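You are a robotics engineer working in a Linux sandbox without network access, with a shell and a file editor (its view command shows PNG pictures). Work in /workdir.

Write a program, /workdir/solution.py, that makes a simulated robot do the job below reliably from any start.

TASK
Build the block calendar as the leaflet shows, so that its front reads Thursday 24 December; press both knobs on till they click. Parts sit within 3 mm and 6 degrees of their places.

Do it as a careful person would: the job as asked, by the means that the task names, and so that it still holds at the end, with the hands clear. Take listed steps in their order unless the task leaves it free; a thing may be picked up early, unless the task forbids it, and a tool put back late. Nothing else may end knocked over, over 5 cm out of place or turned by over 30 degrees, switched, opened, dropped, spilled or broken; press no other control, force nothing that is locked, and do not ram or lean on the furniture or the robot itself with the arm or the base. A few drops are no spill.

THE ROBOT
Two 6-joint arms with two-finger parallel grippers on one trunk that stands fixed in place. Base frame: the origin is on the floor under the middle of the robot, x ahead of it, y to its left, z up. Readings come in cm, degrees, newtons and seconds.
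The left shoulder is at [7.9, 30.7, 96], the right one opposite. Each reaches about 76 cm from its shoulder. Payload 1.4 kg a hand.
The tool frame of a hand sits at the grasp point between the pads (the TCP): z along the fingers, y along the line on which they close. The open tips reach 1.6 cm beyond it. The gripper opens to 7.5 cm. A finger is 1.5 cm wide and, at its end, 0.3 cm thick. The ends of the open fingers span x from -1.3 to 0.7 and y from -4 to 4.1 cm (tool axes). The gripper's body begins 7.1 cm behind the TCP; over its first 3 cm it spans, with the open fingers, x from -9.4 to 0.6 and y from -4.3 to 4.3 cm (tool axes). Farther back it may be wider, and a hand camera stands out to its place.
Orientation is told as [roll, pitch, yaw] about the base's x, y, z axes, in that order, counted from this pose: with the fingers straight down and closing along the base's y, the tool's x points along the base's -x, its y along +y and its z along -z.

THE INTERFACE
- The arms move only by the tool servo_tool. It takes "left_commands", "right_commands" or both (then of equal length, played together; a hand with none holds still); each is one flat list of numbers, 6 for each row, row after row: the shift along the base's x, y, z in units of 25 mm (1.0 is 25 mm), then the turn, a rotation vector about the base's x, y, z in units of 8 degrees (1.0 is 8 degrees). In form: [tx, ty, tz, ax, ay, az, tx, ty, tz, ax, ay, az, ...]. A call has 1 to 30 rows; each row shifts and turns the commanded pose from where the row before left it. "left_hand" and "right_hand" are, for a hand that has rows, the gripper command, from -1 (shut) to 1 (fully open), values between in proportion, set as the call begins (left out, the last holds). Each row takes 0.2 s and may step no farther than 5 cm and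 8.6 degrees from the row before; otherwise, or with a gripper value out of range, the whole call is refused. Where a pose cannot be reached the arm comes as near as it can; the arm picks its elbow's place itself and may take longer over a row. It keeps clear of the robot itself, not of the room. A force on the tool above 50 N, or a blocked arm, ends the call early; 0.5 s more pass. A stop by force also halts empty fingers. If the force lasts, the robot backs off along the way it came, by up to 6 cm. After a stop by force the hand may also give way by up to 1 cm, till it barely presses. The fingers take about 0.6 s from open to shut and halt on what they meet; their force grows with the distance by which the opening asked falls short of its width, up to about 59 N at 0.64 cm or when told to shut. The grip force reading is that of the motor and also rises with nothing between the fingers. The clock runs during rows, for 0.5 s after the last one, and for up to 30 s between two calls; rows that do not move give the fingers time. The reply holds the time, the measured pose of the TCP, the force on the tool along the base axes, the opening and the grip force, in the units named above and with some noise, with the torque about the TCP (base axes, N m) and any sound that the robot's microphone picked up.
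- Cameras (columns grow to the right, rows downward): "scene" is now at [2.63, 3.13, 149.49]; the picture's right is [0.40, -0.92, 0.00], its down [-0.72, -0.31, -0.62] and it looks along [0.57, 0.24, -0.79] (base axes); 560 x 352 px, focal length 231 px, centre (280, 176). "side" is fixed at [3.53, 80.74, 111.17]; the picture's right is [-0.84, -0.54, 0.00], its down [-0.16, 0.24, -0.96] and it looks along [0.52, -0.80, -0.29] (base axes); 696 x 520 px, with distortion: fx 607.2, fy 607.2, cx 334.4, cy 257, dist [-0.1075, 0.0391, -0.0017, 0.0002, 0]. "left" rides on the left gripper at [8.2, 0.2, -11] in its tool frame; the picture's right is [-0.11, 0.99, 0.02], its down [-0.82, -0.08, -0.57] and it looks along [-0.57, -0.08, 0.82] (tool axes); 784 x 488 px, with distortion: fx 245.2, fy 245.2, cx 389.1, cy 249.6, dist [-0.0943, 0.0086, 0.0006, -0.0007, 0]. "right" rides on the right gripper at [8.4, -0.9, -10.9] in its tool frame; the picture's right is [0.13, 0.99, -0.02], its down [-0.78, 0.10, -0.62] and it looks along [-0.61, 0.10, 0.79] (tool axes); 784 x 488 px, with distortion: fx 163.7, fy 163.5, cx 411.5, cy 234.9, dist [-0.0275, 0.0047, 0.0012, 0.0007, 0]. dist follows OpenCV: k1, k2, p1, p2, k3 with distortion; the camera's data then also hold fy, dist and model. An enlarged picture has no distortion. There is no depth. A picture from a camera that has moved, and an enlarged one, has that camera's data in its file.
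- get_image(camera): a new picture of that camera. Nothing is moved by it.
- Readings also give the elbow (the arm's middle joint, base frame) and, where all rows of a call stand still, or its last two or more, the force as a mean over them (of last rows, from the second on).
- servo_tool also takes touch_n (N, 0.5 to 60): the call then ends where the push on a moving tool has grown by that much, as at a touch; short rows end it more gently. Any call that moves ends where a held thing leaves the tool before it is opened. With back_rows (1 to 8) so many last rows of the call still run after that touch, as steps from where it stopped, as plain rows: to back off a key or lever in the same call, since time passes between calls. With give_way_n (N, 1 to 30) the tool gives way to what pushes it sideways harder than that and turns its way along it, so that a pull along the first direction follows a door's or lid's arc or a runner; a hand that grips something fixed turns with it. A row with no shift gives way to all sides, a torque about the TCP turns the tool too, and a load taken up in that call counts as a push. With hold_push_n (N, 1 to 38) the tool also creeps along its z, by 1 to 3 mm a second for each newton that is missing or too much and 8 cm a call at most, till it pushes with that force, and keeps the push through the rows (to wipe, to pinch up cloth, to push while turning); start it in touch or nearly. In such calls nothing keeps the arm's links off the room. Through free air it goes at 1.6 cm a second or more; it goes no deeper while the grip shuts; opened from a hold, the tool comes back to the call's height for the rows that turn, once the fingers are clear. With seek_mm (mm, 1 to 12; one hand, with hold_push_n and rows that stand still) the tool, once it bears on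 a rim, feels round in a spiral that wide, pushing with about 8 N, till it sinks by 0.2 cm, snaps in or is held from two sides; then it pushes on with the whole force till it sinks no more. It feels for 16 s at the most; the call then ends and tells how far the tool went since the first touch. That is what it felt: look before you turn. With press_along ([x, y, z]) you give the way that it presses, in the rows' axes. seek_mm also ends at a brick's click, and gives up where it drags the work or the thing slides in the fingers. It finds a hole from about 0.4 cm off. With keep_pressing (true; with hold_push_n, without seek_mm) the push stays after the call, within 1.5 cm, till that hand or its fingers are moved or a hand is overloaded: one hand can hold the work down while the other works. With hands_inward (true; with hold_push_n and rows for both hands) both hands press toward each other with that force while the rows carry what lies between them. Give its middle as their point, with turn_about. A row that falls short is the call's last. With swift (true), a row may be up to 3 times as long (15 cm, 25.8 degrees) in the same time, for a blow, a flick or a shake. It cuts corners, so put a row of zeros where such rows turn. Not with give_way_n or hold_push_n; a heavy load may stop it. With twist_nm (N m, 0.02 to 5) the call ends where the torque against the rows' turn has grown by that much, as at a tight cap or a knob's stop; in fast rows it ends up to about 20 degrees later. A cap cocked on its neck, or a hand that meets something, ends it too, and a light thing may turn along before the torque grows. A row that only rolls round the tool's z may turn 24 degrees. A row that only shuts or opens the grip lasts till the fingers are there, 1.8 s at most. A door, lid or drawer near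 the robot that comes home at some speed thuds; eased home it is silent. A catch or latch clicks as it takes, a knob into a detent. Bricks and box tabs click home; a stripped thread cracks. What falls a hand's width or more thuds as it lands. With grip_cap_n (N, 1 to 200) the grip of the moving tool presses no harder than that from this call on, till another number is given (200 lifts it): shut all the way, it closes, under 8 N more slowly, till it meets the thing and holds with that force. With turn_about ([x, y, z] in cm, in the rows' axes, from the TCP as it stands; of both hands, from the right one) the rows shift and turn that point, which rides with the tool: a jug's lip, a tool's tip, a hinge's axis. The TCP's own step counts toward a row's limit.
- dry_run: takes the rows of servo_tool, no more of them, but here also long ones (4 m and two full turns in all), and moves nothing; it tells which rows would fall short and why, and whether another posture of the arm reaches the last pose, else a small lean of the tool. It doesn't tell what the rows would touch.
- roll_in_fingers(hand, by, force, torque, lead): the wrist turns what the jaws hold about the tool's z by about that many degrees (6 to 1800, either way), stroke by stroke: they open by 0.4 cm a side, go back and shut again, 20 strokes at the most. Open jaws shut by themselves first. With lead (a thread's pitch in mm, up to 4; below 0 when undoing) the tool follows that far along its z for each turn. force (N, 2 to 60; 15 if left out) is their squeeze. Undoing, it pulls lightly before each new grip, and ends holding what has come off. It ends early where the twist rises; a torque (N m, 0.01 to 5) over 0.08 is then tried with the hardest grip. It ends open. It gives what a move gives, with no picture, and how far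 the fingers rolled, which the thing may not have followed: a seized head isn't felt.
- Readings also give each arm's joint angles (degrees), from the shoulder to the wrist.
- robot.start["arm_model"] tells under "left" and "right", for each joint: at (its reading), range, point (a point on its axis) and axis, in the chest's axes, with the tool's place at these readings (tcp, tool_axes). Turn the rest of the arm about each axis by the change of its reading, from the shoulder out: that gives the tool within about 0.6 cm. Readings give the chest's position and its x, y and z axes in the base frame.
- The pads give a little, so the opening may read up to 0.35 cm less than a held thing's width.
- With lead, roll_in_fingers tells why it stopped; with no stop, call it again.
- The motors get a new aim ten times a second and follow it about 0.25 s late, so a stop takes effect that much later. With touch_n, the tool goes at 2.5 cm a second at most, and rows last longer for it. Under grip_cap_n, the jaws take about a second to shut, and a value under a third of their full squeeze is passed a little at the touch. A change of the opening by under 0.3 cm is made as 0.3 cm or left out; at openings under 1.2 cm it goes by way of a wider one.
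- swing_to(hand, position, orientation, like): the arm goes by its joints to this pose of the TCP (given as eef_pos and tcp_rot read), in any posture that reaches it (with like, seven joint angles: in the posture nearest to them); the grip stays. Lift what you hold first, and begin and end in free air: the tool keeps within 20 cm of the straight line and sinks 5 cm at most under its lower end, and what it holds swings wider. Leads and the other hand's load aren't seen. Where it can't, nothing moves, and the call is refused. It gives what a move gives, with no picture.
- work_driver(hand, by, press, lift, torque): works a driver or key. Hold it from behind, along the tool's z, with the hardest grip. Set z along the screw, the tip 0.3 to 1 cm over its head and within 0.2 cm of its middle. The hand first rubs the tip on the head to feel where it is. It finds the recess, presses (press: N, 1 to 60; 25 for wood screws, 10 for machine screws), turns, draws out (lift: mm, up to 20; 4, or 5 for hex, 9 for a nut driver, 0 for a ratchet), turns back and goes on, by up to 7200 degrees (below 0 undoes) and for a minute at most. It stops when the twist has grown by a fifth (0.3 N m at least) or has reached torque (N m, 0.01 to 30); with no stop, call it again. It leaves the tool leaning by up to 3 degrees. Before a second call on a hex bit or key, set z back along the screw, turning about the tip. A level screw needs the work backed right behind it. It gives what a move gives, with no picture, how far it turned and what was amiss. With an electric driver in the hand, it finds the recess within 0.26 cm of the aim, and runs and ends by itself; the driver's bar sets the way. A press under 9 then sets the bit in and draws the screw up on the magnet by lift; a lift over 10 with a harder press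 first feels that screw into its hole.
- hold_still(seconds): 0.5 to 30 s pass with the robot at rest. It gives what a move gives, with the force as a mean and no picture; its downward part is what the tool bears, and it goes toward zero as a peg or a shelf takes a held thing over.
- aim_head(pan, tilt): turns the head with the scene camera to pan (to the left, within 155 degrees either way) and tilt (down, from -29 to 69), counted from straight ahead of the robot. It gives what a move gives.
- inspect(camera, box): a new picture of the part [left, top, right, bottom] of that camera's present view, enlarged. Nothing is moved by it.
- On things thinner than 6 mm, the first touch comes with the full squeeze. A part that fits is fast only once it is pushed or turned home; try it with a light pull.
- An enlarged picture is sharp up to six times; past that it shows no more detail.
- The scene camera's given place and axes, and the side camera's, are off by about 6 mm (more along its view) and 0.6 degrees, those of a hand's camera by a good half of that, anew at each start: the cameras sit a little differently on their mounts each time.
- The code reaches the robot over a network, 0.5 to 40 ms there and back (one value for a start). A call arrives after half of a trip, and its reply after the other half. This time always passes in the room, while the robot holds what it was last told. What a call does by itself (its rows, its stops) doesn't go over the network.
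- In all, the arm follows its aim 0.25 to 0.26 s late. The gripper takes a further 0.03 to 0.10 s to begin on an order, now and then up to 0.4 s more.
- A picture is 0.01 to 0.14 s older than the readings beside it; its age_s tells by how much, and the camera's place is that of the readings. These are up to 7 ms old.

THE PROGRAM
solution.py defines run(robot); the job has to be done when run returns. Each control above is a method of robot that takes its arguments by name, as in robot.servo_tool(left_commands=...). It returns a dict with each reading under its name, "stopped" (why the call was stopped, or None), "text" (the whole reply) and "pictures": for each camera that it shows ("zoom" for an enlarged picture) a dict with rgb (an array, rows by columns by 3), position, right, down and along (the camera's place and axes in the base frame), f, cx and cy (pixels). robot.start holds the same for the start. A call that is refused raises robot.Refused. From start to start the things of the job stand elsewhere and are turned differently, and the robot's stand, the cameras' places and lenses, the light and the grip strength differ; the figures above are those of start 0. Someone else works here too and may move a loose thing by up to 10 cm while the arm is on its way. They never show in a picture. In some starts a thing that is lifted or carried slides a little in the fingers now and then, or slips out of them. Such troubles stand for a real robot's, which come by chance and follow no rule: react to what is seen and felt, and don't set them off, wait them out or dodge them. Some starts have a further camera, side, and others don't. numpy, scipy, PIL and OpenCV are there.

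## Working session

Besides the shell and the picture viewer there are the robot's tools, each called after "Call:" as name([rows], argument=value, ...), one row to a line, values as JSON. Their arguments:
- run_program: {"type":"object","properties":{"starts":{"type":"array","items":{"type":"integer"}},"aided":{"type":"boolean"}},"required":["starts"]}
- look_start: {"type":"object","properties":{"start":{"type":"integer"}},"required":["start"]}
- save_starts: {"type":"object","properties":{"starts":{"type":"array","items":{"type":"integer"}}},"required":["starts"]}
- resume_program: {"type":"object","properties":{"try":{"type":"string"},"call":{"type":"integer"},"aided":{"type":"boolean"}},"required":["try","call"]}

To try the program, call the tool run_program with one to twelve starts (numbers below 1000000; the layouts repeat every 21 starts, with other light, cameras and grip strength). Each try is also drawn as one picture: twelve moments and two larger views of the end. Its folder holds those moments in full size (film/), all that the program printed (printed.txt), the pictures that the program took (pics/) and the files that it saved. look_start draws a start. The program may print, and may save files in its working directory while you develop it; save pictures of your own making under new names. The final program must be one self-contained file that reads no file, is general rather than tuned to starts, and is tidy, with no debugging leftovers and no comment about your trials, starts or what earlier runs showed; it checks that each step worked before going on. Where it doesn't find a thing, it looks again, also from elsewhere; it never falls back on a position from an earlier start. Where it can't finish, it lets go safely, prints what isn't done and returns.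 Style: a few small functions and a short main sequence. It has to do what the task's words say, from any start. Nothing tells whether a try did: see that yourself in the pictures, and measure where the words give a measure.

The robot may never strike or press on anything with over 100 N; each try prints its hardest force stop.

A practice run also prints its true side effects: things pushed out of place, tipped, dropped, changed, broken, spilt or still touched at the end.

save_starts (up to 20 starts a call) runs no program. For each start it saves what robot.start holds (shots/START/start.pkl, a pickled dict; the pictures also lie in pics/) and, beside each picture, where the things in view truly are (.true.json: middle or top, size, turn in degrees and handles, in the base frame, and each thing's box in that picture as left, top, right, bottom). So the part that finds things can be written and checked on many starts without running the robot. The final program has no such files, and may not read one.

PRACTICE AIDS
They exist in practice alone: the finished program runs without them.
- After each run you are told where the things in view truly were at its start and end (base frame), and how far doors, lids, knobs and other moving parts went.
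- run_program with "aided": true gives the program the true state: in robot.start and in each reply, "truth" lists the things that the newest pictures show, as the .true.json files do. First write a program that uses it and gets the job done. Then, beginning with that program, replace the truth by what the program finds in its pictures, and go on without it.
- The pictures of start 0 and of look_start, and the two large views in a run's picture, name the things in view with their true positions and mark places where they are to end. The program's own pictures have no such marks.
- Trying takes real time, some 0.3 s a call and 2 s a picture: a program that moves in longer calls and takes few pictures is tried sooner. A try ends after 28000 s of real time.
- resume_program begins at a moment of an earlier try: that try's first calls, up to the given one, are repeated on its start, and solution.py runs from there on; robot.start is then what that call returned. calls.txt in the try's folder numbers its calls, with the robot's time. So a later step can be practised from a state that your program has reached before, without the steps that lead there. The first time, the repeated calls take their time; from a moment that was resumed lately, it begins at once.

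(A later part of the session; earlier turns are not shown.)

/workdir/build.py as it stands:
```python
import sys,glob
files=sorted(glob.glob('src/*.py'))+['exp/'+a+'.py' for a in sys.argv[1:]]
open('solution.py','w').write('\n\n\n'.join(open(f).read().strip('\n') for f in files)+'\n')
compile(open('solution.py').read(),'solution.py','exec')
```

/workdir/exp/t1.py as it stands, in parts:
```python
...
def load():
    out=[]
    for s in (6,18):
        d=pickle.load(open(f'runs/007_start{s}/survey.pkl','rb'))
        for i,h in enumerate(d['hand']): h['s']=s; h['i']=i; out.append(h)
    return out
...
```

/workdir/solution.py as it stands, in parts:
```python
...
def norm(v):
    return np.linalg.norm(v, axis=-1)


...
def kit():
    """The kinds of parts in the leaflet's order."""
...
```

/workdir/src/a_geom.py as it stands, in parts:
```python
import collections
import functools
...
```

```bash
cd /workdir && cat src/f_state.py src/g_arm.py src/h_bench.py
```

```text
# ---------------------------------------------------------------- what is known of the robot and the parts

class Trouble(Exception):
    """A step has not worked; the caller looks afresh and tries again."""


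def scatter(shift, turn):
    """Standard deviations of a pose, from cm and degrees."""
    return np.append(np.broadcast_to(shift, 3), rad(np.broadcast_to(turn, 3)))


class Belief:
    """A Kalman filter over all that is uncertain: the arms' errors, the cameras, the table and the parts."""

    def __init__(self):
        self.x, self.spread = np.zeros(0), np.zeros((0, 0))

    def add(self, deviations, values=0.0):
        slot = slice(len(self.x), len(self.x) + len(deviations))
        self.x = np.append(self.x, np.broadcast_to(values, len(deviations)))
        self.spread = np.pad(self.spread, (0, len(deviations)))
        self.loosen(slot, deviations)
        return slot

    def loosen(self, slot, deviations):
        self.spread[slot, slot] += np.diag(np.square(deviations))

    def rewrite(self, slot, rates, values):
        """Gives the slot new values that depend on the old state by these rates."""
        change = np.eye(len(self.x))
        change[slot], self.x[slot] = rates, values
        self.spread = change @ self.spread @ change.T

    def linear(self, place):
        """The pose that a function of the state gives, and its rates of change."""
        poses = place(self.x + 1e-5 * np.eye(len(self.x) + 1, len(self.x), -1))
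        return poses[0], gap(poses[0], poses[1:]).T / 1e-5

    def weigh(self, rates, information, pull):
        """What a measured pose would change: the state, its spread, and how surprising that is."""
        shared = self.spread @ rates.T
        gain = inv(np.eye(6) + information @ rates @ shared)
        step = shared @ gain @ pull
        return step, shared @ gain @ information @ shared.T, gain @ pull @ rates @ step

    def learn(self, rates, information, pull):
        step, shrink, _ = self.weigh(rates, information, pull)
        self.x, self.spread = self.x + step, self.spread - (shrink + shrink.T) / 2


class Part:
    """One part. It rides on a hand, on the plinth or on nothing; T is None while its place is unknown."""

    def __init__(self, belief, kind):
        self.belief, self.kind, self.shape = belief, kind, kind.shape
        self.slot = belief.add(np.zeros(6))
        self.T = self.carrier = self.home = None

    def place(self, x):
        T = moved(self.T, x[..., self.slot])
        return T if self.carrier is None else self.carrier.place(x) @ T

    @property
    def pose(self):
        return self.place(self.belief.x)

    def put(self, carrier, place, deviations):
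        """From now on it rides on the carrier, at about this place (a function of the state)."""
        T, rates = self.belief.linear(place if carrier is None else lambda x: inv(carrier.place(x)) @ place(x))
        self.T, self.carrier = T, carrier
        self.belief.rewrite(self.slot, rates, 0)
        self.belief.loosen(self.slot, deviations)

    def upset(self):
        """How far it may have moved unnoticed."""
        if isinstance(self.carrier, Arm):
            return scatter((0.35, 0.05, 0.35), (1.5, 7, 1.5))
        return scatter(0.15, 3) if self.carrier else scatter((0.3, 0.3, 0), (0, 0, 4))


class Head:
    """The scene camera."""

    name = "scene"

    def __init__(self, belief, picture):
        self.lens, self.T = picture, camera_pose(picture)
        self.slot = belief.add(scatter(0.6, 0.6))

    def camera(self, x):
        return moved(self.T, x[..., self.slot])


# ---------------------------------------------------------------- an arm

PARKED = rad([-80, -30, 110, 75, 90, 0])
PLAY = rad([0.15, 0.12, 0.15, 0.35, 0.35, 0.3])


class Arm:
    """Moves one arm, and knows its hand's true pose from the readings and the believed errors."""

    def __init__(self, robot, belief, name):
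        self.robot, self.belief, self.name = robot, belief, name
        self.chain = Chain(robot.start["arm_model"][name], robot.start["chest position"])
        self.zeros = belief.add(rad([0.6, 0.7, 1.2, 2, 1.5, 2.5]))
        self.play = belief.add(PLAY)
        self.sag = belief.add(rad([1, 0.5, 0.4, 0.4]))
        self.stand = belief.add(scatter((0.9, 0.6, 0.3), (0.4, 1, 0.3)))
        self.bracket = belief.add(scatter(0.45, 0.35))
        self.q, self.held, self.sounds = self.chain.rest, None, []
        self.note(robot.start)
        self.lens = robot.start["pictures"][name]
        self.mount = inv(self.read) @ camera_pose(self.lens)
        self.aim = self.read

    def note(self, reply):
        """Takes in the readings. The joints' play is forgotten as they travel."""
        turn = Rotation.from_euler("xyz", reply[f"{self.name}_tcp_rot"], degrees=True).as_rotvec()
        self.read = pose(reply[f"{self.name}_eef_pos"], turn) @ pose(turn=np.pi * Y)
        self.opening = reply[f"{self.name}_grip_width"]
        self.force = np.array(reply.get(f"{self.name}_mean force", reply[f"{self.name}_ft_force"]))
        before, self.q = self.q, self.chain.inverse(self.read)[0]
        kept = np.exp(-norm(self.q - before) / rad(40))
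        self.belief.rewrite(self.play, kept * np.eye(len(self.belief.x))[self.play], kept * self.belief.x[self.play])
        self.belief.loosen(self.play, PLAY * np.sqrt(1 - kept ** 2))

    def place(self, x, q=None):
        q = self.q if q is None else q
        links = self.chain.links(q)
        overhang = np.cross(Z, (links[-1] @ self.chain.tool)[:3, 2])
        load = np.array([overhang @ links[j][:3, :3] @ self.chain.axes[j] for j in (3, 4)])
        q = q + x[..., self.zeros] + x[..., self.play]
        q[..., 3:5] += x[..., self.sag][..., :2] * load + x[..., self.sag][..., 2:] * np.tanh(6 * load)
        foot = pose(self.chain.points[0])
        return moved(foot, x[..., self.stand]) @ inv(foot) @ self.chain.forward(q)

    @property
    def pose(self):
        return self.place(self.belief.x)

    def camera(self, x):
        return self.place(x) @ moved(self.mount, x[..., self.bracket])

    def joints(self, T):
        """The joint readings at which the hand truly has this pose."""
        aim = T
        for _ in range(4):
            q, room = self.chain.inverse(aim)
            aim = moved(aim, gap(self.place(self.belief.x, q), T))
        if room < 0:
            raise Trouble(f"the {self.name} arm does not reach")
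        return q

    def send(self, aims, **options):
        aims = np.array(aims)
        rows = gap(np.concatenate([[self.aim], aims[:-1]]), aims) / np.repeat([2.5, rad(8)], 3)
        for first in range(0, len(rows), 30):
            options[f"{self.name}_commands"] = rows[first:first + 30].ravel().tolist()
            reply = self.robot.servo_tool(**options)
            self.note(reply)
            self.sounds += [word for word in ("click", "thud") if word in reply["text"]]
            if reply["stopped"]:
                self.aim = self.read
                raise Trouble(f"the {self.name} arm stopped: {reply['stopped']}")
        self.aim = aims[-1]

    def grip(self, opening):
        self.send([self.aim] * 2, **{f"{self.name}_hand": float(np.clip(opening / 3.75 - 1, -1, 1))})

    def sweep(self, postures):
        """Goes through the postures by even turns of the joints."""
        self.aim, aims = self.read, []
        for a, b in zip([self.q, *postures], postures):
            poses = self.chain.forward(np.linspace(a, b, 21))
            steps = gap(poses[:-1], poses[1:])
            count = int(20 * max(norm(steps[:, :3]).max() / 3.5, norm(steps[:, 3:]).max() / rad(8))) + 1
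            aims += list(self.chain.forward(np.linspace(a, b, count + 1)[1:]))
        self.send(aims)

    def shift(self, step, pace=1.0):
        """Moves the commanded pose straight by this step."""
        count = int(max(norm(step[:3]) / pace, norm(step[3:]) / rad(6))) + 1
        self.send(moved(self.aim, np.outer(np.arange(1, count + 1) / count, step)))

    def glide(self, T, within=0.3, pace=1.0):
        """Goes straight to the pose, and makes up for friction till it is near enough or something is in the way."""
        self.joints(T)
        self.shift(gap(self.pose, T), pace)
        extra = np.zeros(6)
        for _ in range(6):
            miss = gap(self.pose, T)
            extra += 0.8 * miss
            if (norm(miss[:3]) < within and norm(miss[3:]) < rad(1.5)) or norm(extra[:3]) > 1.2:
                break
            self.shift(0.8 * miss)
        return norm(gap(self.pose, T)[:3])

    def balls(self, q, opening):
        """Middles and radii of balls over the hand and the forearm, with more to spare away from the fingertips."""
        links, points = self.chain.links(q), self.chain.points
        middles, radii = hand_balls(opening)
        radii = radii + 0.06 * norm(middles - (0, 0, 1.6) - middles * Y)
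        forearm = apply(links[2], np.linspace(points[2], points[3], 5))
        return (np.concatenate([apply(links[-1] @ self.chain.tool, middles), forearm], -2),
                np.append(radii, np.full(5, 6.5)))


# ---------------------------------------------------------------- the bench: looking at things

CORNER, CELL, GRID = np.array([0.0, -72.0]), 0.4, (230, 360)     # the map of the table
MATCH = 0.55


class Bench:
    """The robot, the table and the parts."""

    def __init__(self, robot):
        self.robot, self.belief = robot, Belief()
        self.sizes = self.belief.add([1.5, 0.05], [robot.start["chest position"][2] - 22, 0.97])
        self.arms = [Arm(robot, self.belief, name) for name in ("left", "right")]
        self.parts = [Part(self.belief, kind) for kind in kit() for _ in kind.homes or [None]]
        self.plinth = self.parts[0]
        robot.aim_head(pan=0, tilt=58)
        robot.hold_still(seconds=0.5)
        self.head = Head(self.belief, robot.get_image(camera="scene")["pictures"]["scene"])
        self.clutter = np.zeros(GRID)
        self.bare = np.zeros(GRID, bool)

    @property
    def table(self):
        return self.belief.x[self.sizes][0]

    @property
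    def scale(self):
        return self.belief.x[self.sizes][1]

    def known(self):
        return [part for part in self.parts if part.T is not None]

    def sized(self, T):
        """The map from a shape's nominal cm to the room, for a part at this pose."""
        return T @ np.diag([self.scale] * 3 + [1])

    def corners(self, part, T=None):
        return apply(self.sized(part.pose if T is None else T), part.shape.corners)

    def grounded(self, part, T):
        """The pose raised or lowered till the part touches the table."""
        return pose((self.table - self.corners(part, T)[..., 2].min(-1))[..., None] * Z) @ T

    def rest(self, part, T):
        """Notes that the part lies on the table the way that this pose is turned."""
        height = (self.grounded(part, T)[2, 3] - self.table) / self.scale
        now, rates = self.belief.linear(lambda x: pose(-(x[..., self.sizes] @ (1, height))[..., None] * Z) @ part.place(x))
        tilt = rad(4 if part.kind.symmetry > 2 else 0.1)
        information = np.diag([0, 0, 0.01 ** -2, tilt ** -2, tilt ** -2, 0])
        miss = np.append(-now[:3, 3], np.cross(now[:3, :3] @ T[2, :3], Z))
        self.belief.learn(rates, information, information @ miss)

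    def snap(self, eye, points, finest=50):
        """An enlarged picture of these points, with at most so many pixels to the cm."""
        lens, points = eye.lens, apply(inv(eye.camera(self.belief.x)), points)
        size = np.array(lens["rgb"].shape[1::-1])
        matrix = np.array([[lens["f"], 0, lens["cx"]], [0, lens.get("fy", lens["f"]), lens["cy"]], [0, 0, 1]])
        rays = np.clip(points / np.maximum(points[:, 2:], 1), -1.5, 1.5)
        pixels = cv2.projectPoints(rays, np.zeros(3), np.zeros(3), matrix, np.array(lens.get("dist", [0] * 5), float))[0]
        low, high = pixels[:, 0].min(0), pixels[:, 0].max(0)
        zoom = min(*(size / (high - low + 1)), finest * np.median(points[:, 2]) / lens["f"])
        half = size / np.clip(zoom, 1.2, 6) / 2
        middle = np.clip((low + high) / 2, half, size - half)
        reply = self.robot.inspect(camera=eye.name, box=np.append(middle - half, middle + half).tolist())
        return View(reply["pictures"]["zoom"])

    def screen(self, eye, part):
        """A test of which points, given in the camera's axes and nominal cm, other things hide."""
        camera = self.sized(eye.camera(self.belief.x))
        covers = [(self.sized(other.pose), other.shape.solids, 0.0) for other in self.known() if other is not part]
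        covers += [(arm.pose, hand_solids(arm.opening), 0.08) for arm in self.arms]
        covers = [(inv(T) @ camera, solids, margin) for T, solids, margin in covers]
        return lambda points: np.any([solid.hides(apply(T, points), T[:3, 3], margin)
                                      for T, solids, margin in covers for solid in solids], axis=0)

    def sighting(self, eye, part):
        """The part's pose in the camera's axes and nominal cm, with its rates."""
        def place(x):
            T = inv(eye.camera(x)) @ part.place(x)
            T[..., :3, 3] /= x[..., self.sizes][..., 1:]
            return T
        return self.belief.linear(place)

    def measure(self, eye, view, part):
        """Fits the part to the view and learns from that. Tells whether it was there, or None if it is out of sight."""
        prior, rates = self.sighting(eye, part)
        upset = rates[:, part.slot] * part.upset()
        spread = rates @ self.belief.spread @ rates.T + upset @ upset.T + np.diag(scatter(0.05, 0.3) ** 2)
        fit = fit_shape(view, part.shape, prior, spread, self.screen(eye, part))
        if fit is None or fit.share < 0.15:
            return None
        if fit.match < MATCH:
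            return False
        evidence = weigh_fit(fit, prior, view, part.shape)
        if self.belief.weigh(rates, *evidence)[2] > 20:
            self.belief.loosen(part.slot, part.upset())
        if self.belief.weigh(rates, *evidence)[2] > 60:
            return False
        self.belief.learn(rates, *evidence)
        return True

    def look(self, eye, parts, border=1.5):
        """Takes one picture of the parts and measures them. Gives those that it found."""
        if eye in self.arms:
            self.belief.loosen(eye.play, 0.3 * PLAY)
        points = np.concatenate([self.corners(part) for part in parts])
        view = self.snap(eye, np.concatenate([points + border * way for way in (X, Y, Z, -X, -Y, -Z)]))
        for part in parts:
            self.belief.loosen(part.slot, 0.04 * part.upset())
        return [part for part in sorted(parts, key=lambda part: -part.shape.size.max()) if self.measure(eye, view, part)]

    def look_at_fingers(self, arm):
        """Learns how the hand's camera sits from where it sees the fingertips."""
        solids = hand_solids(arm.opening)
        tips = Shape(rounded=solids[:2])
        view = self.snap(arm, apply(arm.pose, 1.4 * tips.corners))
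        prior, rates = self.belief.linear(lambda x: inv(arm.camera(x)) @ arm.place(x))
        fit = fit_shape(view, tips, prior, np.diag(scatter(0.5, 0.35) ** 2), lambda p: apply(inv(prior), p)[:, 2] < -0.6)
        if fit is not None and fit.match > MATCH:
            self.belief.learn(rates, *weigh_fit(fit, prior, view, tips))
            return True
        return False

    def heights(self, without=()):
        """The map of how high things stand on the table."""
        heights = self.clutter.copy()
        for part in self.known():
            if part not in without and part.carrier not in self.arms:
                for solid in part.shape.solids:
                    corners = apply(self.sized(part.pose), solid.corners)
                    heights = np.maximum(heights, footprint(corners) * (corners[:, 2].max() - self.table))
        chest = footprint(box((0, 13.5), 92, 0.1).corners)
        return np.maximum(heights, chest * (self.arms[0].chain.points[1, 2] - 6.5 - self.table))


def footprint(points):
    cells = cv2.convexHull(np.int32(((points[:, :2] - CORNER) / CELL - 0.5)[:, ::-1] * 16))
    return cv2.fillConvexPoly(np.zeros(GRID, np.uint8), cells, 1, shift=4)


def weigh_fit(fit, prior, view, shape):
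    """A fit's information and pull on the prior pose, less for what blur and a rough model can feign."""
    blur = 0.4 * norm(fit.T[:3, 3]) / view.f + (0.02 if shape.size.max() < 3 else 0.004)
    depth = np.append(fit.T[:3, 3], (0, 0, 0)) * 2 * blur / shape.size.max()
    floor = np.diag(np.repeat([blur, 3 * blur / shape.size.max()], 3) ** 2) + np.outer(depth, depth)
    soften = inv(np.eye(6) + fit.information @ floor)
    return soften @ fit.information, soften @ (fit.information @ gap(prior, fit.T) + fit.pull)


class Space:
    """How far places above the table are from the things on it."""

    def __init__(self, bench, without=()):
        self.table, heights = bench.table, bench.heights(without)
        flat = np.array([cv2.distanceTransform(np.uint8(heights <= level * CELL), cv2.DIST_L2, 5) for level in range(100)])
        flat = np.minimum(flat, 30) ** 2
        squares = flat.copy()
        for up in range(1, 30):
            np.minimum(squares[up:], flat[:-up] + up ** 2, out=squares[up:])
        self.field = (np.sqrt(squares) - 0.5) * CELL

    def distance(self, points):
        cells = ((points - np.append(CORNER, self.table)) / CELL).astype(np.int32)
        x, y, z = (np.clip(cells[..., k], 0, count - 1) for k, count in enumerate((*GRID, len(self.field))))
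        return self.field[z, x, y]

    def clearance(self, arm, q, opening):
        middles, radii = arm.balls(q, opening)
        return (self.distance(middles) - radii).min(-1)
```

```bash
cd /workdir && cat src/j_plan.py src/k_act.py exp/aided.py exp/dev.py
```

```text
# ---------------------------------------------------------------- planning grips and places

HOVER = 4.5         # how far above a grip or a place the hand stops to look
HANDLING = 4.0      # what one more pick and place costs in a plan

Move = collections.namedtuple("Move", "arm grip width release rest")


def grips_of(bench, kind):
    """Tool poses in the part's axes at which the hand can hold it, and the widths there."""
    grips, widths = [], []
    for (axis, point, width), side in itertools.product(kind.grips, (-1, 1)):
        T = pose(np.multiply(point, bench.scale))
        ahead = X if axis[2] else -Z
        T[:3, :3] = np.stack([np.cross(side * axis, ahead), side * axis, ahead], 1)
        grips += list(T @ pose(turn=np.outer(rad(np.arange(0, 360, 7.5)), Y)) @ pose((-0.1, 0, -kind.depth)))
        widths += [width * bench.scale] * 48
    grips, widths = np.array(grips), np.array(widths)
    fits = apply(bench.sized(inv(grips)), kind.shape.corners)[..., 2].min(-1) > -5.3
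    return grips[fits], widths[fits]


def wide(width):
    """How far the fingers open to take a thing of this width."""
    return np.minimum(width + 1.6, 7.5)


def strain(bench, space, tools, widths):
    """For each arm, how awkward it is to come down to these tool poses; infinite where it cannot."""
    costs = np.full((len(bench.arms), *tools.shape[:-2]), np.inf)
    widths = np.broadcast_to(widths, tools.shape[:-2])
    middles, radii = hand_balls(0)
    radii = radii + 0.06 * norm(middles * (1, 0, 1) - (0, 0, 1.6))
    for width in np.unique(widths):
        chosen = (widths == width) & (tools[..., 2, 2] < -0.3)
        low = (tools[chosen][:, 2, :3] @ hand_balls(width + 0.4)[0].T - radii).min(-1) + tools[chosen][:, 2, 3]
        chosen[chosen] = low > bench.table + 0.03
        T = tools[chosen]
        for arm, cost in zip(bench.arms, costs):
            if len(T):
                q, room = arm.chain.inverse(T)
                room = np.minimum(room, arm.chain.inverse(pose(HOVER * Z) @ T)[1])
                clear = np.zeros(len(T))
                if (room > rad(6)).any():
                    clear[room > rad(6)] = space.clearance(arm, q[room > rad(6)], wide(width))
                awkward = 2 * (1 + T[:, 2, 2]) + 3 * np.exp(-np.maximum(room, 0) / rad(10)) + 3 * np.exp(-clear / 0.6)
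                cost[chosen] = np.where(clear > 0.2, awkward + 0.2 * np.abs(q[:, 5]), np.inf)
    return costs


def grip_costs(bench, space, kind, poses, grips, widths):
    """The strain of each grip (arms, poses, grips), on the best of the part's like sides, and which that is."""
    costs = strain(bench, space, poses[:, None, None] @ spins(kind.symmetry)[:, None] @ grips, widths)
    return costs.min(2), costs.argmin(2)


def elbow_room(bench, space):
    """For each cell of the map, how far it is from things and from the end of the bare table."""
    return np.minimum(space.field[0], cv2.distanceTransform(np.uint8(bench.bare), cv2.DIST_L2, 5) * CELL)


def free_spots(bench, room, radius, count, apart):
    """Places with this much bare table round them, the handiest first."""
    cells = np.argwhere(room > radius)
    points = CORNER + (cells + 0.5) * CELL
    reach = np.array([norm(points - arm.chain.points[0, :2]) for arm in bench.arms])
    merit = np.minimum(room[tuple(cells.T)], radius + 5) - 0.4 * np.abs(reach.min(0) - 38) - 0.25 * reach.max(0)
    merit[points[:, 0] < 24] = -np.inf
    spots = []
    while len(spots) < count and np.isfinite(merit).any():
        spots.append(np.append(points[merit.argmax()], 0))
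        merit[norm(points - spots[-1][:2]) < apart] = -np.inf
    return np.array(spots).reshape(-1, 3)


def home_pose(bench, home):
    return bench.plinth.pose @ pose(np.multiply(home, bench.scale))


def seat_pose(bench, kind, home):
    """The pose in which the part is let go at its place."""
    edge = pose(-kind.shape.size * (0, 0.5, 0.5) * bench.scale)
    return home_pose(bench, home) @ edge @ pose(turn=rad(kind.home_lean) * X) @ inv(edge)


def built(bench):
    return [part for part in bench.known() if bench.plinth in (part, part.carrier)]


def plan_part(bench, part, home):
    """The first move of the easiest way home, by way of the table if need be. Its release is None if it gets there."""
    kind, space = part.kind, Space(bench, [part])
    grips, widths = grips_of(bench, kind)
    taking, sides = grip_costs(bench, Space(bench, built(bench)) if part.carrier else space, kind, part.pose[None], grips, widths)
    seats = pose(np.outer((0, kind.entry), Z)) @ seat_pose(bench, kind, home)
    seating = grip_costs(bench, Space(bench, [part, *built(bench)]), kind, seats, grips, widths)[0].max(1)
    seating += np.where((np.abs(grips[:, 1, 1]) > 0.9) & (grips[:, 2, 2] < -0.9), 20 * (1 + grips[:, 2, 2]), np.inf)
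    onward, releases = seating, [None]
    spots = free_spots(bench, elbow_room(bench, space), norm(kind.shape.size[:2]) / 2 + 1.5, 10, 7)
    if (taking[:, 0] + seating).min() > HANDLING + 2 and len(spots):
        leans = pose(turn=rad([0 * X, *kind.leans, *np.negative(kind.leans)]))
        turned_at = (pose(spots)[:, None] @ spins(12)).reshape(-1, 1, 1, 4, 4)
        releases = bench.grounded(part, turned_at @ leans @ kind.rests[:, None]).reshape(-1, len(leans), 4, 4)
        costs = strain(bench, space, releases[:, :, None] @ grips, widths)
        leaning = norm(gap(leans[0], leans))[:, None] * 3
        for _ in range(3):
            by_table = costs + leaning + HANDLING + (costs[:, :, 0] + onward[:, None]).min((0, 2))[:, None, None]
            onward = np.minimum(seating, by_table.min((1, 2)))
    total = taking[:, 0] + onward
    if not np.isfinite(total.min()):
        return None
    a, g = np.unravel_index(total.argmin(), total.shape)
    side = spins(kind.symmetry)[sides[a, 0, g]]
    if seating[a, g] <= onward[a, g]:
        return Move(bench.arms[a], side @ grips[g], widths[g], None, None)
    spot, lean = np.unravel_index(by_table[a, :, :, g].argmin(), releases.shape[:2])
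    return Move(bench.arms[a], side @ grips[g], widths[g], releases[spot, lean] @ inv(side), releases[spot, 0] @ inv(side))


def site_costs(bench, space, sites):
    """How hard it is to build on the plinth at these poses. It is best if both arms reach and it faces the robot."""
    ends = np.array([(x, ROW_Y, z) for x in (-POST_X, POST_X) for z in (3, 9)]) * bench.scale
    tools = sites[:, None, None] @ pose(ends)[:, None] @ spins(2) @ pose(turn=np.pi * Y)
    costs = strain(bench, space, tools, 4.2).min(3).max(2)
    return 3 * costs.min(0) + 3 * np.minimum(costs.max(0), 3.5) + (1 - sites[:, 0, 1])


def plan_plinth(bench):
    """The move that brings the plinth to the best site. Its arm is None if the plinth stands well as it is."""
    part, space = bench.plinth, Space(bench, [bench.plinth])
    grips, widths = grips_of(bench, part.kind)
    taking = grip_costs(bench, space, part.kind, part.pose[None], grips, widths)[0]
    room = elbow_room(bench, space)
    sites = bench.grounded(part, (pose(free_spots(bench, room, 5.5, 60, 3))[:, None] @ spins(24)).reshape(-1, 4, 4))
    cells = ((apply(bench.sized(sites), part.shape.edges[:, 0])[..., :2] - CORNER) / CELL).astype(int)
    spare = room[tuple(np.moveaxis(np.clip(cells, 0, np.subtract(GRID, 1)), -1, 0))].min(1)
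    sites, spare = sites[spare > 1.5], spare[spare > 1.5]
    building = site_costs(bench, Space(bench, bench.parts), np.concatenate([[part.pose], sites]))
    total = taking + grip_costs(bench, space, part.kind, sites, grips, widths)[0]
    total = 0.5 * total + (building[1:] + 6 * np.exp(-spare / 2))[:, None]
    if np.isfinite(building[0]) and building[0] < total.min(initial=np.inf) + 2:
        return Move(None, None, None, None, None)
    if not np.isfinite(total.min(initial=np.inf)):
        return None
    a, site, g = np.unravel_index(total.argmin(), total.shape)
    return Move(bench.arms[a], grips[g], widths[g], sites[site], sites[site])


def route(bench, arm, goal):
    """Postures that take the arm and what it holds to the goal, clear of all things."""
    chain, chance, space = arm.chain, np.random.default_rng(0), Space(bench)
    ends = np.array([arm.q, goal])
    lifts = np.repeat([0, 3, 6, 10, 15, 22, 30], 20)
    vias = chain.inverse(pose(lifts[:, None, None] * Z) @ chain.forward(ends))[0]
    stray = np.tile(np.linspace(0, 1, 20), 7)[:, None, None] * chance.random((len(vias), 2, 1))
    vias += stray * ((PARKED - vias) * (0, 1, 1, 1, 1, 0) + chance.normal(size=vias.shape) * rad([15, 8, 8, 8, 8, 30]))
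    vias = np.clip(vias, chain.limits[:, 0] + rad([5, 5, 30, 5, 5, 5]), chain.limits[:, 1] - rad(5))
    stops = np.concatenate([np.broadcast_to(arm.q, (len(vias), 1, 6)), vias, np.broadcast_to(goal, (len(vias), 1, 6))], 1)
    q = np.concatenate([np.linspace(stops[:, k], stops[:, k + 1], count, axis=1) for k, count in enumerate((12, 36, 12))], 1)
    middles, radii = arm.balls(q, arm.opening)
    tools = chain.forward(q)
    if arm.held:
        load = apply(inv(arm.pose), bench.corners(arm.held))
        load = chance.dirichlet(np.full(len(load), 0.6 / len(load)), 60) @ load
        middles, radii = np.concatenate([middles, apply(tools, load)], -2), np.append(radii, np.full(len(load), 0.3))
    clear = (np.minimum(space.distance(middles), middles[..., 2] - bench.table) - radii).min(-1)
    wanted = np.minimum(2.5, np.minimum(*(clear[:, [k]] + 0.3 * norm(tools[..., :3, 3] - tools[:, [k], :3, 3]) for k in (0, -1))))
    lack = np.maximum(wanted - clear, 0).max(1)
    best = np.argmin(norm(np.diff(stops, axis=1)).sum(1) + 4 * lack)
    if lack[best] > 1.8:
        raise Trouble(f"the {arm.name} arm has no clear way")
    return stops[best, 1:]


# ---------------------------------------------------------------- handling

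def travel(bench, arm, T):
    arm.sweep(route(bench, arm, arm.joints(T)))


def park(bench, arms):
    for arm in arms:
        if np.abs(arm.q - PARKED).max() > rad(5):
            arm.sweep(route(bench, arm, PARKED))


def above(T, height):
    return pose(height * Z) @ T


def holding_at(arm, T):
    """The tool pose that brings the held part to this pose."""
    return T @ inv(arm.held.pose) @ arm.pose


def take_bearings(bench, arm):
    """Learns where the hand is from the nearest large parts."""
    marks = [part for part in bench.known() if part.carrier is None and part.shape.size.max() > 3]
    camera = inv(arm.camera(bench.belief.x))
    marks = [part for part in marks if unit((camera @ part.pose)[:3, 3])[2] > 0.7
             and not bench.screen(arm, part)((camera @ part.pose)[None, :3, 3] / bench.scale)[0]]
    if marks:
        bench.look(arm, sorted(marks, key=lambda part: norm((camera @ part.pose)[:3, 3]))[:3], 2.5)


def pick(bench, part, move):
    """Looks at the part from close by, takes it and lifts it."""
    arm = move.arm
    park(bench, [other for other in bench.arms if other is not arm])
    arm.grip(wide(move.width))
    travel(bench, arm, above(part.pose @ move.grip, HOVER))
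    take_bearings(bench, arm)
    for height, within in ((2, 0.3), (0, 0.1)):
        if not bench.look(arm, [part], 2.5):
            part.T = None
            raise Trouble(f"the {part.kind.name} is not where it was")
        arm.glide(above(part.pose @ move.grip, height), within)
    if bench.look(arm, [part]):
        arm.glide(part.pose @ move.grip, 0.1)
    arm.grip(0)
    if abs(arm.opening + 0.15 - move.width) > 0.4:
        arm.grip(wide(move.width))
        raise Trouble(f"the fingers missed the {part.kind.name}")
    hold(arm, part, move.grip)
    arm.shift(np.append((HOVER + (part.kind.entry if part.home else 0)) * Z, (0, 0, 0)))
    check_hold(bench, arm)


def hold(arm, part, grip):
    """Notes that the fingers have shut on the part, which centres it and squares it between them."""
    T = inv(arm.pose) @ part.pose @ grip
    square = moved(T, np.append(-T[1, 3] * Y, np.cross(T[:3, 1], Y))) @ inv(grip)
    part.put(arm, lambda x: arm.place(x) @ square, scatter((0.12, 0.04, 0.12), (1.5, 3, 1.5)))
    arm.held = part


def check_hold(bench, arm):
    if not bench.look(arm, [arm.held]):
        raise Trouble(f"the {arm.held.kind.name} does not sit in the hand as it did")


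def let_go(bench, arm, carrier, expected, by):
    """Opens the fingers by so much and draws them away. The part should come to rest at the expected pose."""
    part = arm.held
    drop, held = inv(part.pose) @ expected, inv(arm.pose) @ part.pose
    lean = norm(gap(part.pose, expected)[3:])
    arm.grip(arm.opening + by)
    part.put(carrier, lambda x: arm.place(x) @ held @ drop, scatter(0.1 + lean, 2 + 15 * lean))
    arm.held = None
    if carrier is None:
        bench.rest(part, expected)
    arm.shift(np.append(-2 * arm.pose[:3, 2], (0, 0, 0)), 0.4)
    arm.shift(np.append((HOVER - 1) * Z, (0, 0, 0)))


def put_down(bench, arm, release, rest):
    """Sets the held part on the table and sees that it lies there."""
    part = arm.held
    travel(bench, arm, holding_at(arm, above(release, HOVER)))
    take_bearings(bench, arm)
    check_hold(bench, arm)
    release, rest = bench.grounded(part, release), bench.grounded(part, rest)
    arm.glide(holding_at(arm, above(release, 1)), 0.2)
    arm.glide(holding_at(arm, release), 0.1, 0.3)
    let_go(bench, arm, None, rest, 0.5 if abs(arm.pose[2, 1]) > 0.5 else 1.4)
    if not bench.look(arm, [part], 2.5):
        part.T = None


def offset(bench, part, T):
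    """How far the part's lower corners are from where they would be at this pose, sideways."""
    corners = part.shape.corners
    low = corners[:, 2] < corners[:, 2].min() + 0.1
    return norm((bench.corners(part) - bench.corners(part, T))[low, :2]).max()


def nearest_side(part, T, reference):
    """Of the poses that look the same as T, the one that is turned least from the reference."""
    sides = T @ spins(part.kind.symmetry if part.kind.symmetry < 3 else 720)
    return sides[norm(gap(reference, sides)[:, 3:]).argmin()]


def seat(bench, arm, home):
    """Brings the held part over its place, lines it up by sight and lowers it in."""
    part, kind = arm.held, arm.held.kind
    sides = spins(kind.symmetry)
    tools = holding_at(arm, pose(np.outer((0, kind.entry), Z))[:, None] @ seat_pose(bench, kind, home) @ sides)
    side = sides[strain(bench, Space(bench, built(bench)), tools, arm.opening)[bench.arms.index(arm)].max(0).argmin()]

    def goal(height):
        return above(seat_pose(bench, kind, home) @ side, height)

    entry = kind.entry * bench.scale
    top = max(bench.corners(other)[:, 2].max() for other in built(bench))
    clear = max(top - bench.corners(part, goal(0))[:, 2].min(), entry) + 2.5
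    travel(bench, arm, holding_at(arm, goal(clear)))
    for height in (entry + 1.2, entry + 0.25):
        for _ in range(8):
            seen = bench.look(arm, [part, *built(bench)], 1)
            if part not in seen or len(seen) < 2:
                raise Trouble(f"the {kind.name} and its place are not both in sight")
            miss = gap(part.pose, goal(height))
            if offset(bench, part, goal(height)) < (0.25 if height > entry + 1 else 0.07) and abs(miss[2]) < 0.2:
                break
            arm.glide(holding_at(arm, goal(height)), 0.15 if height > entry + 1 else 0.07, 0.6)
    lower(bench, arm, goal(0))
    part.home = home
    let_go(bench, arm, bench.plinth, home_pose(bench, home) @ side, 0.5 if kind.home_lean else 0.9)
    bench.look(arm, built(bench), 1)


def lower(bench, arm, T):
    """Lowers the held part to this pose, or till it bears on something."""
    part, free, pushed = arm.held, arm.force[2], 0
    while pushed < 0.9:
        before = gap(part.pose, T)
        step = np.clip(0.5 * before, -0.08, 0.08)
        step[2] = -np.clip(-before[2] / 2, 0.25, 0.5)
        arm.shift(step, 0.25)
        pushed = max(pushed - step[2] - (gap(part.pose, T)[2] - before[2]), 0)
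        print('   lower', gap(part.pose, T)[:3], arm.force, round(pushed, 2), arm.sounds)
    arm.shift(np.append(0.6 * Z, (0, 0, 0)))


def in_place(bench, part):
    if part.T is None or part.carrier is not bench.plinth:
        return False
    miss = gap(part.pose, nearest_side(part, home_pose(bench, part.home), part.pose))
    print('   in place?', part.kind.name, miss[:3] @ bench.plinth.pose[:3, :3], np.degrees(miss[3:]))
    return norm(miss[:3]) < 0.25 and norm(miss[3:]) < rad(5)


NAMES={'plinth':'calendar plinth','post':'side post','red cube':'red number cube','green cube':'green number cube','weekday bar':'weekday bar','rail':'top rail','knob':'red knob','month bar':'month bar'}
def truth_find(bench, parts):
    truth=bench.robot.get_image(camera='scene')['truth']
    for part in parts:
        for t in truth:
            if t['name']==NAMES[part.kind.name] and not any(norm(o.pose[:3,3]-t['centre'])<2.5 for o in bench.known() if o.kind is part.kind):
                T=pose(t['centre'],rad(t['yaw'])*Z); opts=[T]
                if t['tilt']>45: opts=[T@s@ON_END[1] for s in spins(4)] if 'knob' in t['name'] else [T@FACE_UP]
                best=None; cam=inv(bench.head.camera(bench.belief.x)); view=bench.snap(bench.head,T[:3,3]+box(16,16,8).corners)
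                for T in opts:
                    C=cam@T; C[:3,3]/=bench.scale
                    f=fit_shape(view,part.shape,C,np.diag(scatter(.8,2)**2),lambda p:np.zeros(len(p),bool))
                    if best is None or f.match>best[0]: best=f.match,T
                T=best[1]; part.put(None,lambda x:moved(T,0*x[...,:6]),scatter((1,1,1),(1,1,3))); bench.rest(part,T)
                if not bench.measure(bench.head,view,part): part.T=None
                break
    bench.bare[50:]=True
    for t in truth:
        if t['name'] not in NAMES.values():
            sz=t['size'] if t['name']!='post holder' else [11,5.5,5]
            bench.clutter=np.maximum(bench.clutter,footprint(apply(pose(t['centre'],rad(t['yaw'])*Z),box(*sz).corners))*(t['foot_top_z'][1]-t['foot_top_z'][0]))
def run(robot):
    bench=Bench(robot)
    for arm in bench.arms:
        print(bench.look_at_fingers(arm), bench.belief.x[arm.bracket])
        arm.sweep([np.append(arm.q[0],PARKED[1:]),PARKED])
    truth_find(bench,bench.parts); print('table',bench.table,bench.scale)
    move=plan_plinth(bench)
    if move and move.arm:
        pick(bench,bench.plinth,move); put_down(bench,move.arm,move.release,move.rest)
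    for part in bench.parts[1:]:
        home=[h for h in part.kind.homes if h not in [p.home for p in bench.parts]][0]
        for _ in range(4):
            if part.T is None: park(bench,bench.arms); truth_find(bench,[part])
            move=plan_part(bench,part,home)
            if move is None: break
            pick(bench,part,move)
            if move.release is None:
                seat(bench,move.arm,home); in_place(bench,part); break
            put_down(bench,move.arm,move.release,move.rest)
        print('   table',bench.table,bench.scale)
    park(bench,bench.arms); bench.look(bench.head,built(bench))
# ---- development hooks
import time, pickle, traceback
np.set_printoptions(precision=2, suppress=True, linewidth=200)
DBG = dict(n=0, img=None, t0=time.time())
def _flush():
    if DBG['img'] is not None: cv2.imwrite(f"v{DBG['n']:04d}.jpg", DBG['img'], [cv2.IMWRITE_JPEG_QUALITY, 88]); DBG['img'] = None
_snap = Bench.snap
def snap(self, eye, *a, **k):
    _flush(); v = _snap(self, eye, *a, **k); DBG['n'] = self.robot.calls
    DBG['img'] = (255*(v.rgb[..., ::-1]/255)**.75).astype(np.uint8); return v
Bench.snap = snap
_fit = fit_shape
def fit_shape(view, shape, prior, spread, hidden):
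    f = _fit(view, shape, prior, spread, hidden); DBG['fit'] = f, prior, hidden; return f
def _dots(view, shape, T, hidden, col):
    o = Outline(view, shape, T, hidden)
    for u in view.pixels(apply(T, o.points)): cv2.circle(DBG['img'], tuple(int(round(a*8)) for a in u), 5, col, -1, cv2.LINE_AA, 3)
_measure = Bench.measure
def measure(self, eye, view, part):
    prior, rates = self.sighting(eye, part); P = self.belief.spread.copy()
    r = _measure(self, eye, view, part); f, prior, hidden = DBG['fit']
    if f is not None:
        b = Belief(); b.spread = P; chi = b.weigh(rates, *weigh_fit(f, prior, view, part.shape))[2]; g = gap(prior, f.T)
        if DBG['img'] is not None:
            _dots(view, part.shape, f.T, hidden, (0, 255, 0) if r else (0, 0, 255))
            if not r: _dots(view, part.shape, prior, hidden, (255, 0, 0))
        print(f"      v{DBG['n']} {eye.name[0]} {part.kind.name:11s} {r} m{f.match:.2f} sh{f.share:.2f} chi{chi:.0f}", g[:3], np.degrees(g[3:]).round(1))
    return r
Bench.measure = measure
class Counted:
    def __init__(self, robot): self.r = robot; self.calls = 0; self.start = robot.start; self.Refused = robot.Refused
    def __getattr__(self, name):
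        def call(**k):
            self.calls += 1; r = getattr(self.r, name)(**k)
            if r.get('stopped') or 'sound' in r['text'] or 'click' in r['text']: print('  !!', self.calls, name, r.get('stopped'), [l for l in r['text'].split('\n') if not l.startswith(('left', 'right', 'chest', 'head', 'time'))])
            return r
        return call
def _wrap(name):
    f = globals().get(name)
    if f is None: return
    def g(bench, *a, **k):
        t = time.time(); tag = [x.kind.name if isinstance(x, Part) else x.name for x in a if isinstance(x, (Part, Arm, Kind))]
        if not name.startswith('plan'): print(f"> {name} {tag} call {bench.robot.calls} t={t-DBG['t0']:.0f}")
        r = f(bench, *a, **k)
        if name.startswith('plan'):
            part = a[0] if a else bench.plinth
            if r is None or r.arm is None: print(f"> {name} {tag} -> {r and 'stay'}")
            else: print(f"> {name} {tag} {time.time()-t:.1f}s at", part.pose[:3, 3], 'up', part.pose[2, :3], r.arm.name, 'q', np.degrees(r.arm.chain.inverse(part.pose @ r.grip)[0]).round(), 'tilt', np.degrees(np.arccos(-(part.pose @ r.grip)[2, 2])).round(),
                        *(('home',) if r.release is None else ('to', r.release[:2, 3], 'up', r.release[2, :3], 'yaw', np.degrees(np.arctan2(r.rest[1, 0], r.rest[0, 0])).round(), 'tilt', np.degrees(np.arccos(-(r.release @ r.grip)[2, 2])).round())))
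        return r
    globals()[name] = g
for _n in 'plan_part plan_plinth pick put_down seat survey find nudge press recover'.split(): _wrap(_n)
_run = run
def run(robot):
    import sys
    out = sys.stdout; sys.stdout = open('log.txt', 'w', buffering=1)
    try: _run(Counted(robot))
    except Exception: traceback.print_exc(file=sys.stdout); print('CRASH')
    _flush(); print(f"real time {time.time()-DBG['t0']:.0f}"); sys.stdout = out
    print(''.join(l for l in open('log.txt') if not l.startswith(('>', '   ')))[-600:])
```

```bash
cd /workdir && sed -i 's/^import collections$/import collections\nimport dataclasses/' src/a_geom.py && python3 build.py aided dev && python3 -c "
exec(open('solution.py').read())
k=kit(); print([x.name for x in k])
import pickle
s=pickle.load(open('shots/7/start.pkl','rb')); print(s.keys()); print(s['text'])
"; cat shots/7/pics/*scene*.true.json | head -60; ls runs/006_start21 runs/006_start21/pics | head -30
```

```text
['plinth', 'post', 'red cube', 'green cube', 'weekday bar', 'rail', 'knob', 'month bar']
dict_keys(['stopped', 'text', 'time_s', 'left_eef_pos', 'left_tcp_rot', 'left_ft_force', 'left_moment', 'left_grip_width', 'left_grasp_force', 'left_joint angles', 'left_elbow', 'right_eef_pos', 'right_tcp_rot', 'right_ft_force', 'right_moment', 'right_grip_width', 'right_grasp_force', 'right_joint angles', 'right_elbow', 'chest position', 'chest axes', 'head pan, tilt', 'pictures', 'arm_model'])
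time_s: 0.0
left_eef_pos: [31.21, 24.19, 95.77]
left_tcp_rot: [-0.4, -0.3, 0.0]
left_ft_force: [0.7, 0.2, -0.2]
left_moment: [0.02, -0.03, 0.03]
left_grip_width: 7.5
left_grasp_force: 0.0
left_joint angles: [10.9, 6.4, 0.0, 102.9, 70.4, 89.7, 10.9]
left_elbow: [10.81, 29.09, 122.19]
right_eef_pos: [29.13, -41.16, 95.45]
right_tcp_rot: [-0.8, 1.2, -0.2]
right_ft_force: [0.3, -0.3, 0.0]
right_moment: [0.02, 0.01, -0.05]
right_grip_width: 7.5
right_grasp_force: 0.1
right_joint angles: [-21.4, 6.5, 0.0, 103.8, 70.5, 91.2, -21.2]
right_elbow: [10.6, -31.8, 122.18]
chest position: [0.01, -0.01, 96.0]
chest axes: [[1.0, -0.0004, 0.0], [0.0004, 1.0, 0.0], [0.0, 0.0, 1.0]]
head pan, tilt: [9.8, 53.2]
{"time_s": 0.0, "things": [{"name": "calendar plinth", "centre": [57.7, 18.1, 74.9], "size": [13.0, 7.5, 2.4], "yaw": -106.0, "tilt": 0, "foot_top_z": [73.7, 76.1], "box": [244, 162, 277, 187]}, {"name": "red number cube", "centre": [49.8, 2.6, 75.6], "size": [3.9, 3.9, 3.9], "yaw": -96.0, "tilt": 90, "foot_top_z": [73.7, 77.5], "box": [287, 186, 299, 201]}, {"name": "green number cube", "centre": [48.2, 25.4, 75.6], "size": [3.9, 3.9, 3.9], "yaw": -1.0, "tilt": 0, "foot_top_z": [73.7, 77.5], "box": [233, 182, 245, 196]}, {"name": "weekday bar", "centre": [36.0, 39.9, 74.6], "size": [7.8, 1.9, 1.9], "yaw": -160.0, "tilt": 0, "foot_top_z": [73.7, 75.5], "box": [191, 201, 198, 221]}, {"name": "month bar", "centre": [38.9, 3.0, 74.6], "size": [7.8, 1.9, 1.9], "yaw": -137.0, "tilt": 90, "foot_top_z": [73.7, 75.5], "box": [281, 209, 296, 228]}, {"name": "side post", "centre": [46.3, 31.4, 77.3], "size": [1.3, 3.9, 7.3], "yaw": -179.0, "tilt": 0, "foot_top_z": [73.7, 81.0], "box": [217, 185, 226, 194]}, {"name": "side post", "centre": [42.8, 17.6, 77.3], "size": [1.3, 3.9, 7.3], "yaw": 122.0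, "tilt": 0, "foot_top_z": [73.7, 81.0], "box": [250, 194, 257, 208]}, {"name": "top rail", "centre": [54.5, -10.1, 74.3], "size": [12.6, 3.9, 1.3], "yaw": 161.0, "tilt": 0, "foot_top_z": [73.7, 75.0], "box": [314, 177, 334, 204]}, {"name": "red knob", "centre": [44.7, -12.1, 74.4], "size": [1.6, 1.6, 1.9], "yaw": 3.0, "tilt": 90, "foot_top_z": [73.7, 75.2]}, {"name": "red knob", "centre": [58.3, 28.0, 74.4], "size": [1.6, 1.6, 1.9], "yaw": -1.0, "tilt": 90, "foot_top_z": [73.7, 75.2]}, {"name": "post holder", "centre": [57.9, 44.4, 74.6], "size": [10.2, 4.8, 1.9], "yaw": -96.0, "tilt": 0, "foot_top_z": [73.7, 75.5], "box": [191, 161, 198, 170]}]}runs/006_start21:
calls.txt
film
film.png
pics
printed.txt
solution.py
survey.pkl

runs/006_start21/pics:
000_left.json
000_left.png
000_right.json
000_right.png
000_scene.json
000_scene.png
000_side.json
000_side.png
007_scene.json
007_scene.png
008_zoom.json
008_zoom.png
009_zoom.json
009_zoom.png
010_zoom.json
010_zoom.png
011_zoom.json
011_zoom.png
012_zoom.json
012_zoom.png
```

View /workdir/runs/006_start21/pics/007_scene.png

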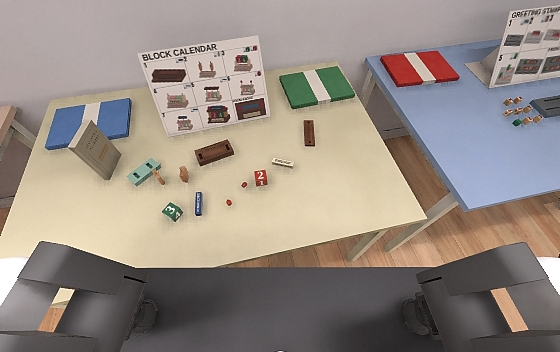

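Call:
run_program(starts=[7], aided=true)

```text
start 7: the program ran to its end; ended at 18 s after 19 calls; force stops 0; side effects: none; picture: runs/010_start7/film.png
truly, at the start (base frame, cm): calendar plinth middle [57.7, 18.1, 74.9], turned -106.0 degrees; red number cube middle [49.8, 2.6, 75.6], turned -96.0 degrees; green number cube middle [48.2, 25.4, 75.6], turned -1.0 degrees; weekday bar middle [36.0, 39.9, 74.6], turned -160.0 degrees; month bar middle [38.9, 3.0, 74.6], turned -137.0 degrees; side post middle [46.3, 31.4, 77.3], turned -179.0 degrees; side post middle [42.8, 17.6, 77.3], turned 122.0 degrees; top rail middle [54.5, -10.1, 74.3], turned 161.0 degrees; red knob middle [44.7, -12.1, 74.4], turned 3.0 degrees; red knob middle [58.3, 28.0, 74.4], turned -1.0 degrees; post holder middle [57.9, 44.4, 74.6], turned -96.0 degrees
truly, at the end (base frame, cm): calendar plinth middle [57.7, 18.1, 74.9], turned -106.0 degrees; red number cube middle [49.8, 2.6, 75.6], turned -96.0 degrees; green number cube middle [48.2, 25.4, 75.6], turned -1.0 degrees; weekday bar middle [36.0, 39.9, 74.6], turned -160.0 degrees; month bar middle [38.9, 3.0, 74.6], turned -137.0 degrees; side post middle [46.3, 31.4, 77.3], turned -179.0 degrees; side post middle [42.8, 17.6, 77.3], turned 122.0 degrees; top rail middle [54.5, -10.1, 74.3], turned 161.0 degrees; red knob middle [44.7, -12.1, 74.4], turned 3.0 degrees; red knob middle [58.3, 28.0, 74.4], turned -1.0 degrees
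True [-0.58 -0.12  0.17  0.   -0.   -0.  ]
True [ 0.    0.3   0.19 -0.    0.   -0.  ]
table 73.63157940280757 0.9199932581025618
Traceback (most recent call last):
  File "solution.py", line 1301, in run
  File "solution.py", line 1237, in run
  File "solution.py", line 1288, in g
  File "solution.py", line 1079, in pick
  File "solution.py", line 1046, in travel
  File "solution.py", line 1035, in route
  File "solution.py", line 1035, in <genexpr>
ValueError: operands could not be broadcast together with shapes (140,60,3) (1,140,3) 
CRASH
real time 20
```

```bash
cd /workdir && python3 - <<'E'
import re
s=open('src/j_plan.py').read()
s=s.replace("""    wanted = np.minimum(2.5, np.minimum(*(clear[:, [k]] + 0.3 * norm(tools[..., :3, 3] - tools[:, [k], :3, 3]) for k in (0, -1))))
""","""    tips = tools[..., :3, 3]
    wanted = np.minimum(2.5, np.minimum(*(clear[:, [k]] + 0.3 * norm(tips - tips[:, [k]]) for k in (0, -1))))
""")
open('src/j_plan.py','w').write(s)
E
python3 build.py aided dev; cat runs/010_start7/log.txt | head -30; wc -l solution.py
```

```text
True [-0.58 -0.12  0.17  0.   -0.   -0.  ]
True [ 0.    0.3   0.19 -0.    0.   -0.  ]
      v9 s plinth      True m0.91 sh1.00 chi2 [-2.48 -0.29  5.03] [ 0.1 -0.4  0.1]
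      v10 s post        True m0.95 sh1.00 chi0 [-0.33  0.15 -0.32] [ 0.  -0.5 -0.6]
      v11 s post        True m0.89 sh1.00 chi0 [-0.28  0.11 -0.13] [ 0.  0. -0.]
      v12 s red cube    True m0.93 sh1.00 chi0 [-0.24  0.01  0.07] [ 0.1 -0.4 -0.4]
      v13 s green cube  True m0.93 sh1.00 chi0 [-0.17  0.01 -0.01] [ 0.1 -0.3 -0.5]
      v14 s weekday bar True m0.96 sh1.00 chi0 [-0.04  0.14 -0.12] [ 0. -0. -0.]
      v15 s rail        True m0.92 sh1.00 chi0 [-0.24 -0.01  0.04] [0.1 0.2 0.3]
      v16 s knob        True m0.82 sh1.00 chi0 [-0.06  0.25 -0.14] [-0.  -0.6 -1. ]
      v17 s knob        True m0.91 sh1.00 chi0 [-0.15  0.33 -0.18] [-0.  -0.2 -0.4]
      v18 s month bar   True m0.90 sh1.00 chi0 [-0.13 -0.01  0.08] [ 0.  -0.2 -0.3]
table 73.63157940280757 0.9199932581025618
> plan_plinth [] -> None
> plan_part ['post'] -> None
   table 73.63157940280757 0.9199932581025618
> plan_part ['post'] -> None
   table 73.63157940280757 0.9199932581025618
> plan_part ['red cube'] -> None
   table 73.63157940280757 0.9199932581025618
> plan_part ['green cube'] -> None
   table 73.63157940280757 0.9199932581025618
> plan_part ['weekday bar'] 0.3s at [35.93 39.91 74.55] up [-0. -0.  1.] left q [-19.  36. 111.  33.  90.   1.] tilt 0.0 home
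> pick ['weekday bar'] call 18 t=17
Traceback (most recent call last):
  File "solution.py", line 1301, in run
    try: _run(Counted(robot))
         ~~~~^^^^^^^^^^^^^^^^
  File "solution.py", line 1237, in run
    pick(bench,part,move)
1305 solution.py
```

Call:
run_program(starts=[7], aided=true)

```text
start 7: the program ran to its end; ended at 130 s after 124 calls; force stops 0; side effects: cal knob0 is still touched; picture: runs/011_start7/film.png
truly, at the start (base frame, cm): calendar plinth middle [57.7, 18.1, 74.9], turned -106.0 degrees; red number cube middle [49.8, 2.6, 75.6], turned -96.0 degrees; green number cube middle [48.2, 25.4, 75.6], turned -1.0 degrees; weekday bar middle [36.0, 39.9, 74.6], turned -160.0 degrees; month bar middle [38.9, 3.0, 74.6], turned -137.0 degrees; side post middle [46.3, 31.4, 77.3], turned -179.0 degrees; side post middle [42.8, 17.6, 77.3], turned 122.0 degrees; top rail middle [54.5, -10.1, 74.3], turned 161.0 degrees; red knob middle [44.7, -12.1, 74.4], turned 3.0 degrees; red knob middle [58.3, 28.0, 74.4], turned -1.0 degrees; post holder middle [57.9, 44.4, 74.6], turned -96.0 degrees
truly, at the end (base frame, cm): calendar plinth middle [57.3, 18.0, 74.9], turned -107.0 degrees; red number cube middle [49.8, 2.6, 75.6], turned -96.0 degrees; green number cube middle [48.2, 25.4, 75.6], turned -1.0 degrees; weekday bar middle [54.9, 18.7, 75.0], turned -107.0 degrees; month bar middle [38.9, 3.0, 74.6], turned -137.0 degrees; side post middle [46.3, 31.4, 77.3], turned -179.0 degrees; side post middle [42.8, 17.6, 77.3], turned 122.0 degrees; top rail middle [54.5, -10.1, 74.3], turned 161.0 degrees; red knob middle [33.1, -14.5, 77.6], turned -132.0 degrees; red knob middle [58.3, 28.0, 74.4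], turned -1.0 degrees
True [-0.58 -0.12  0.17  0.   -0.   -0.  ]
True [ 0.    0.3   0.19 -0.    0.   -0.  ]
table 73.63191271211655 0.9199615230208943
Traceback (most recent call last):
  File "solution.py", line 1302, in run
  File "solution.py", line 1238, in run
  File "solution.py", line 1289, in g
  File "solution.py", line 1095, in pick
  File "solution.py", line 1108, in check_hold
<run_path>.Trouble: the knob does not sit in the hand as it did
CRASH
real time 121
```

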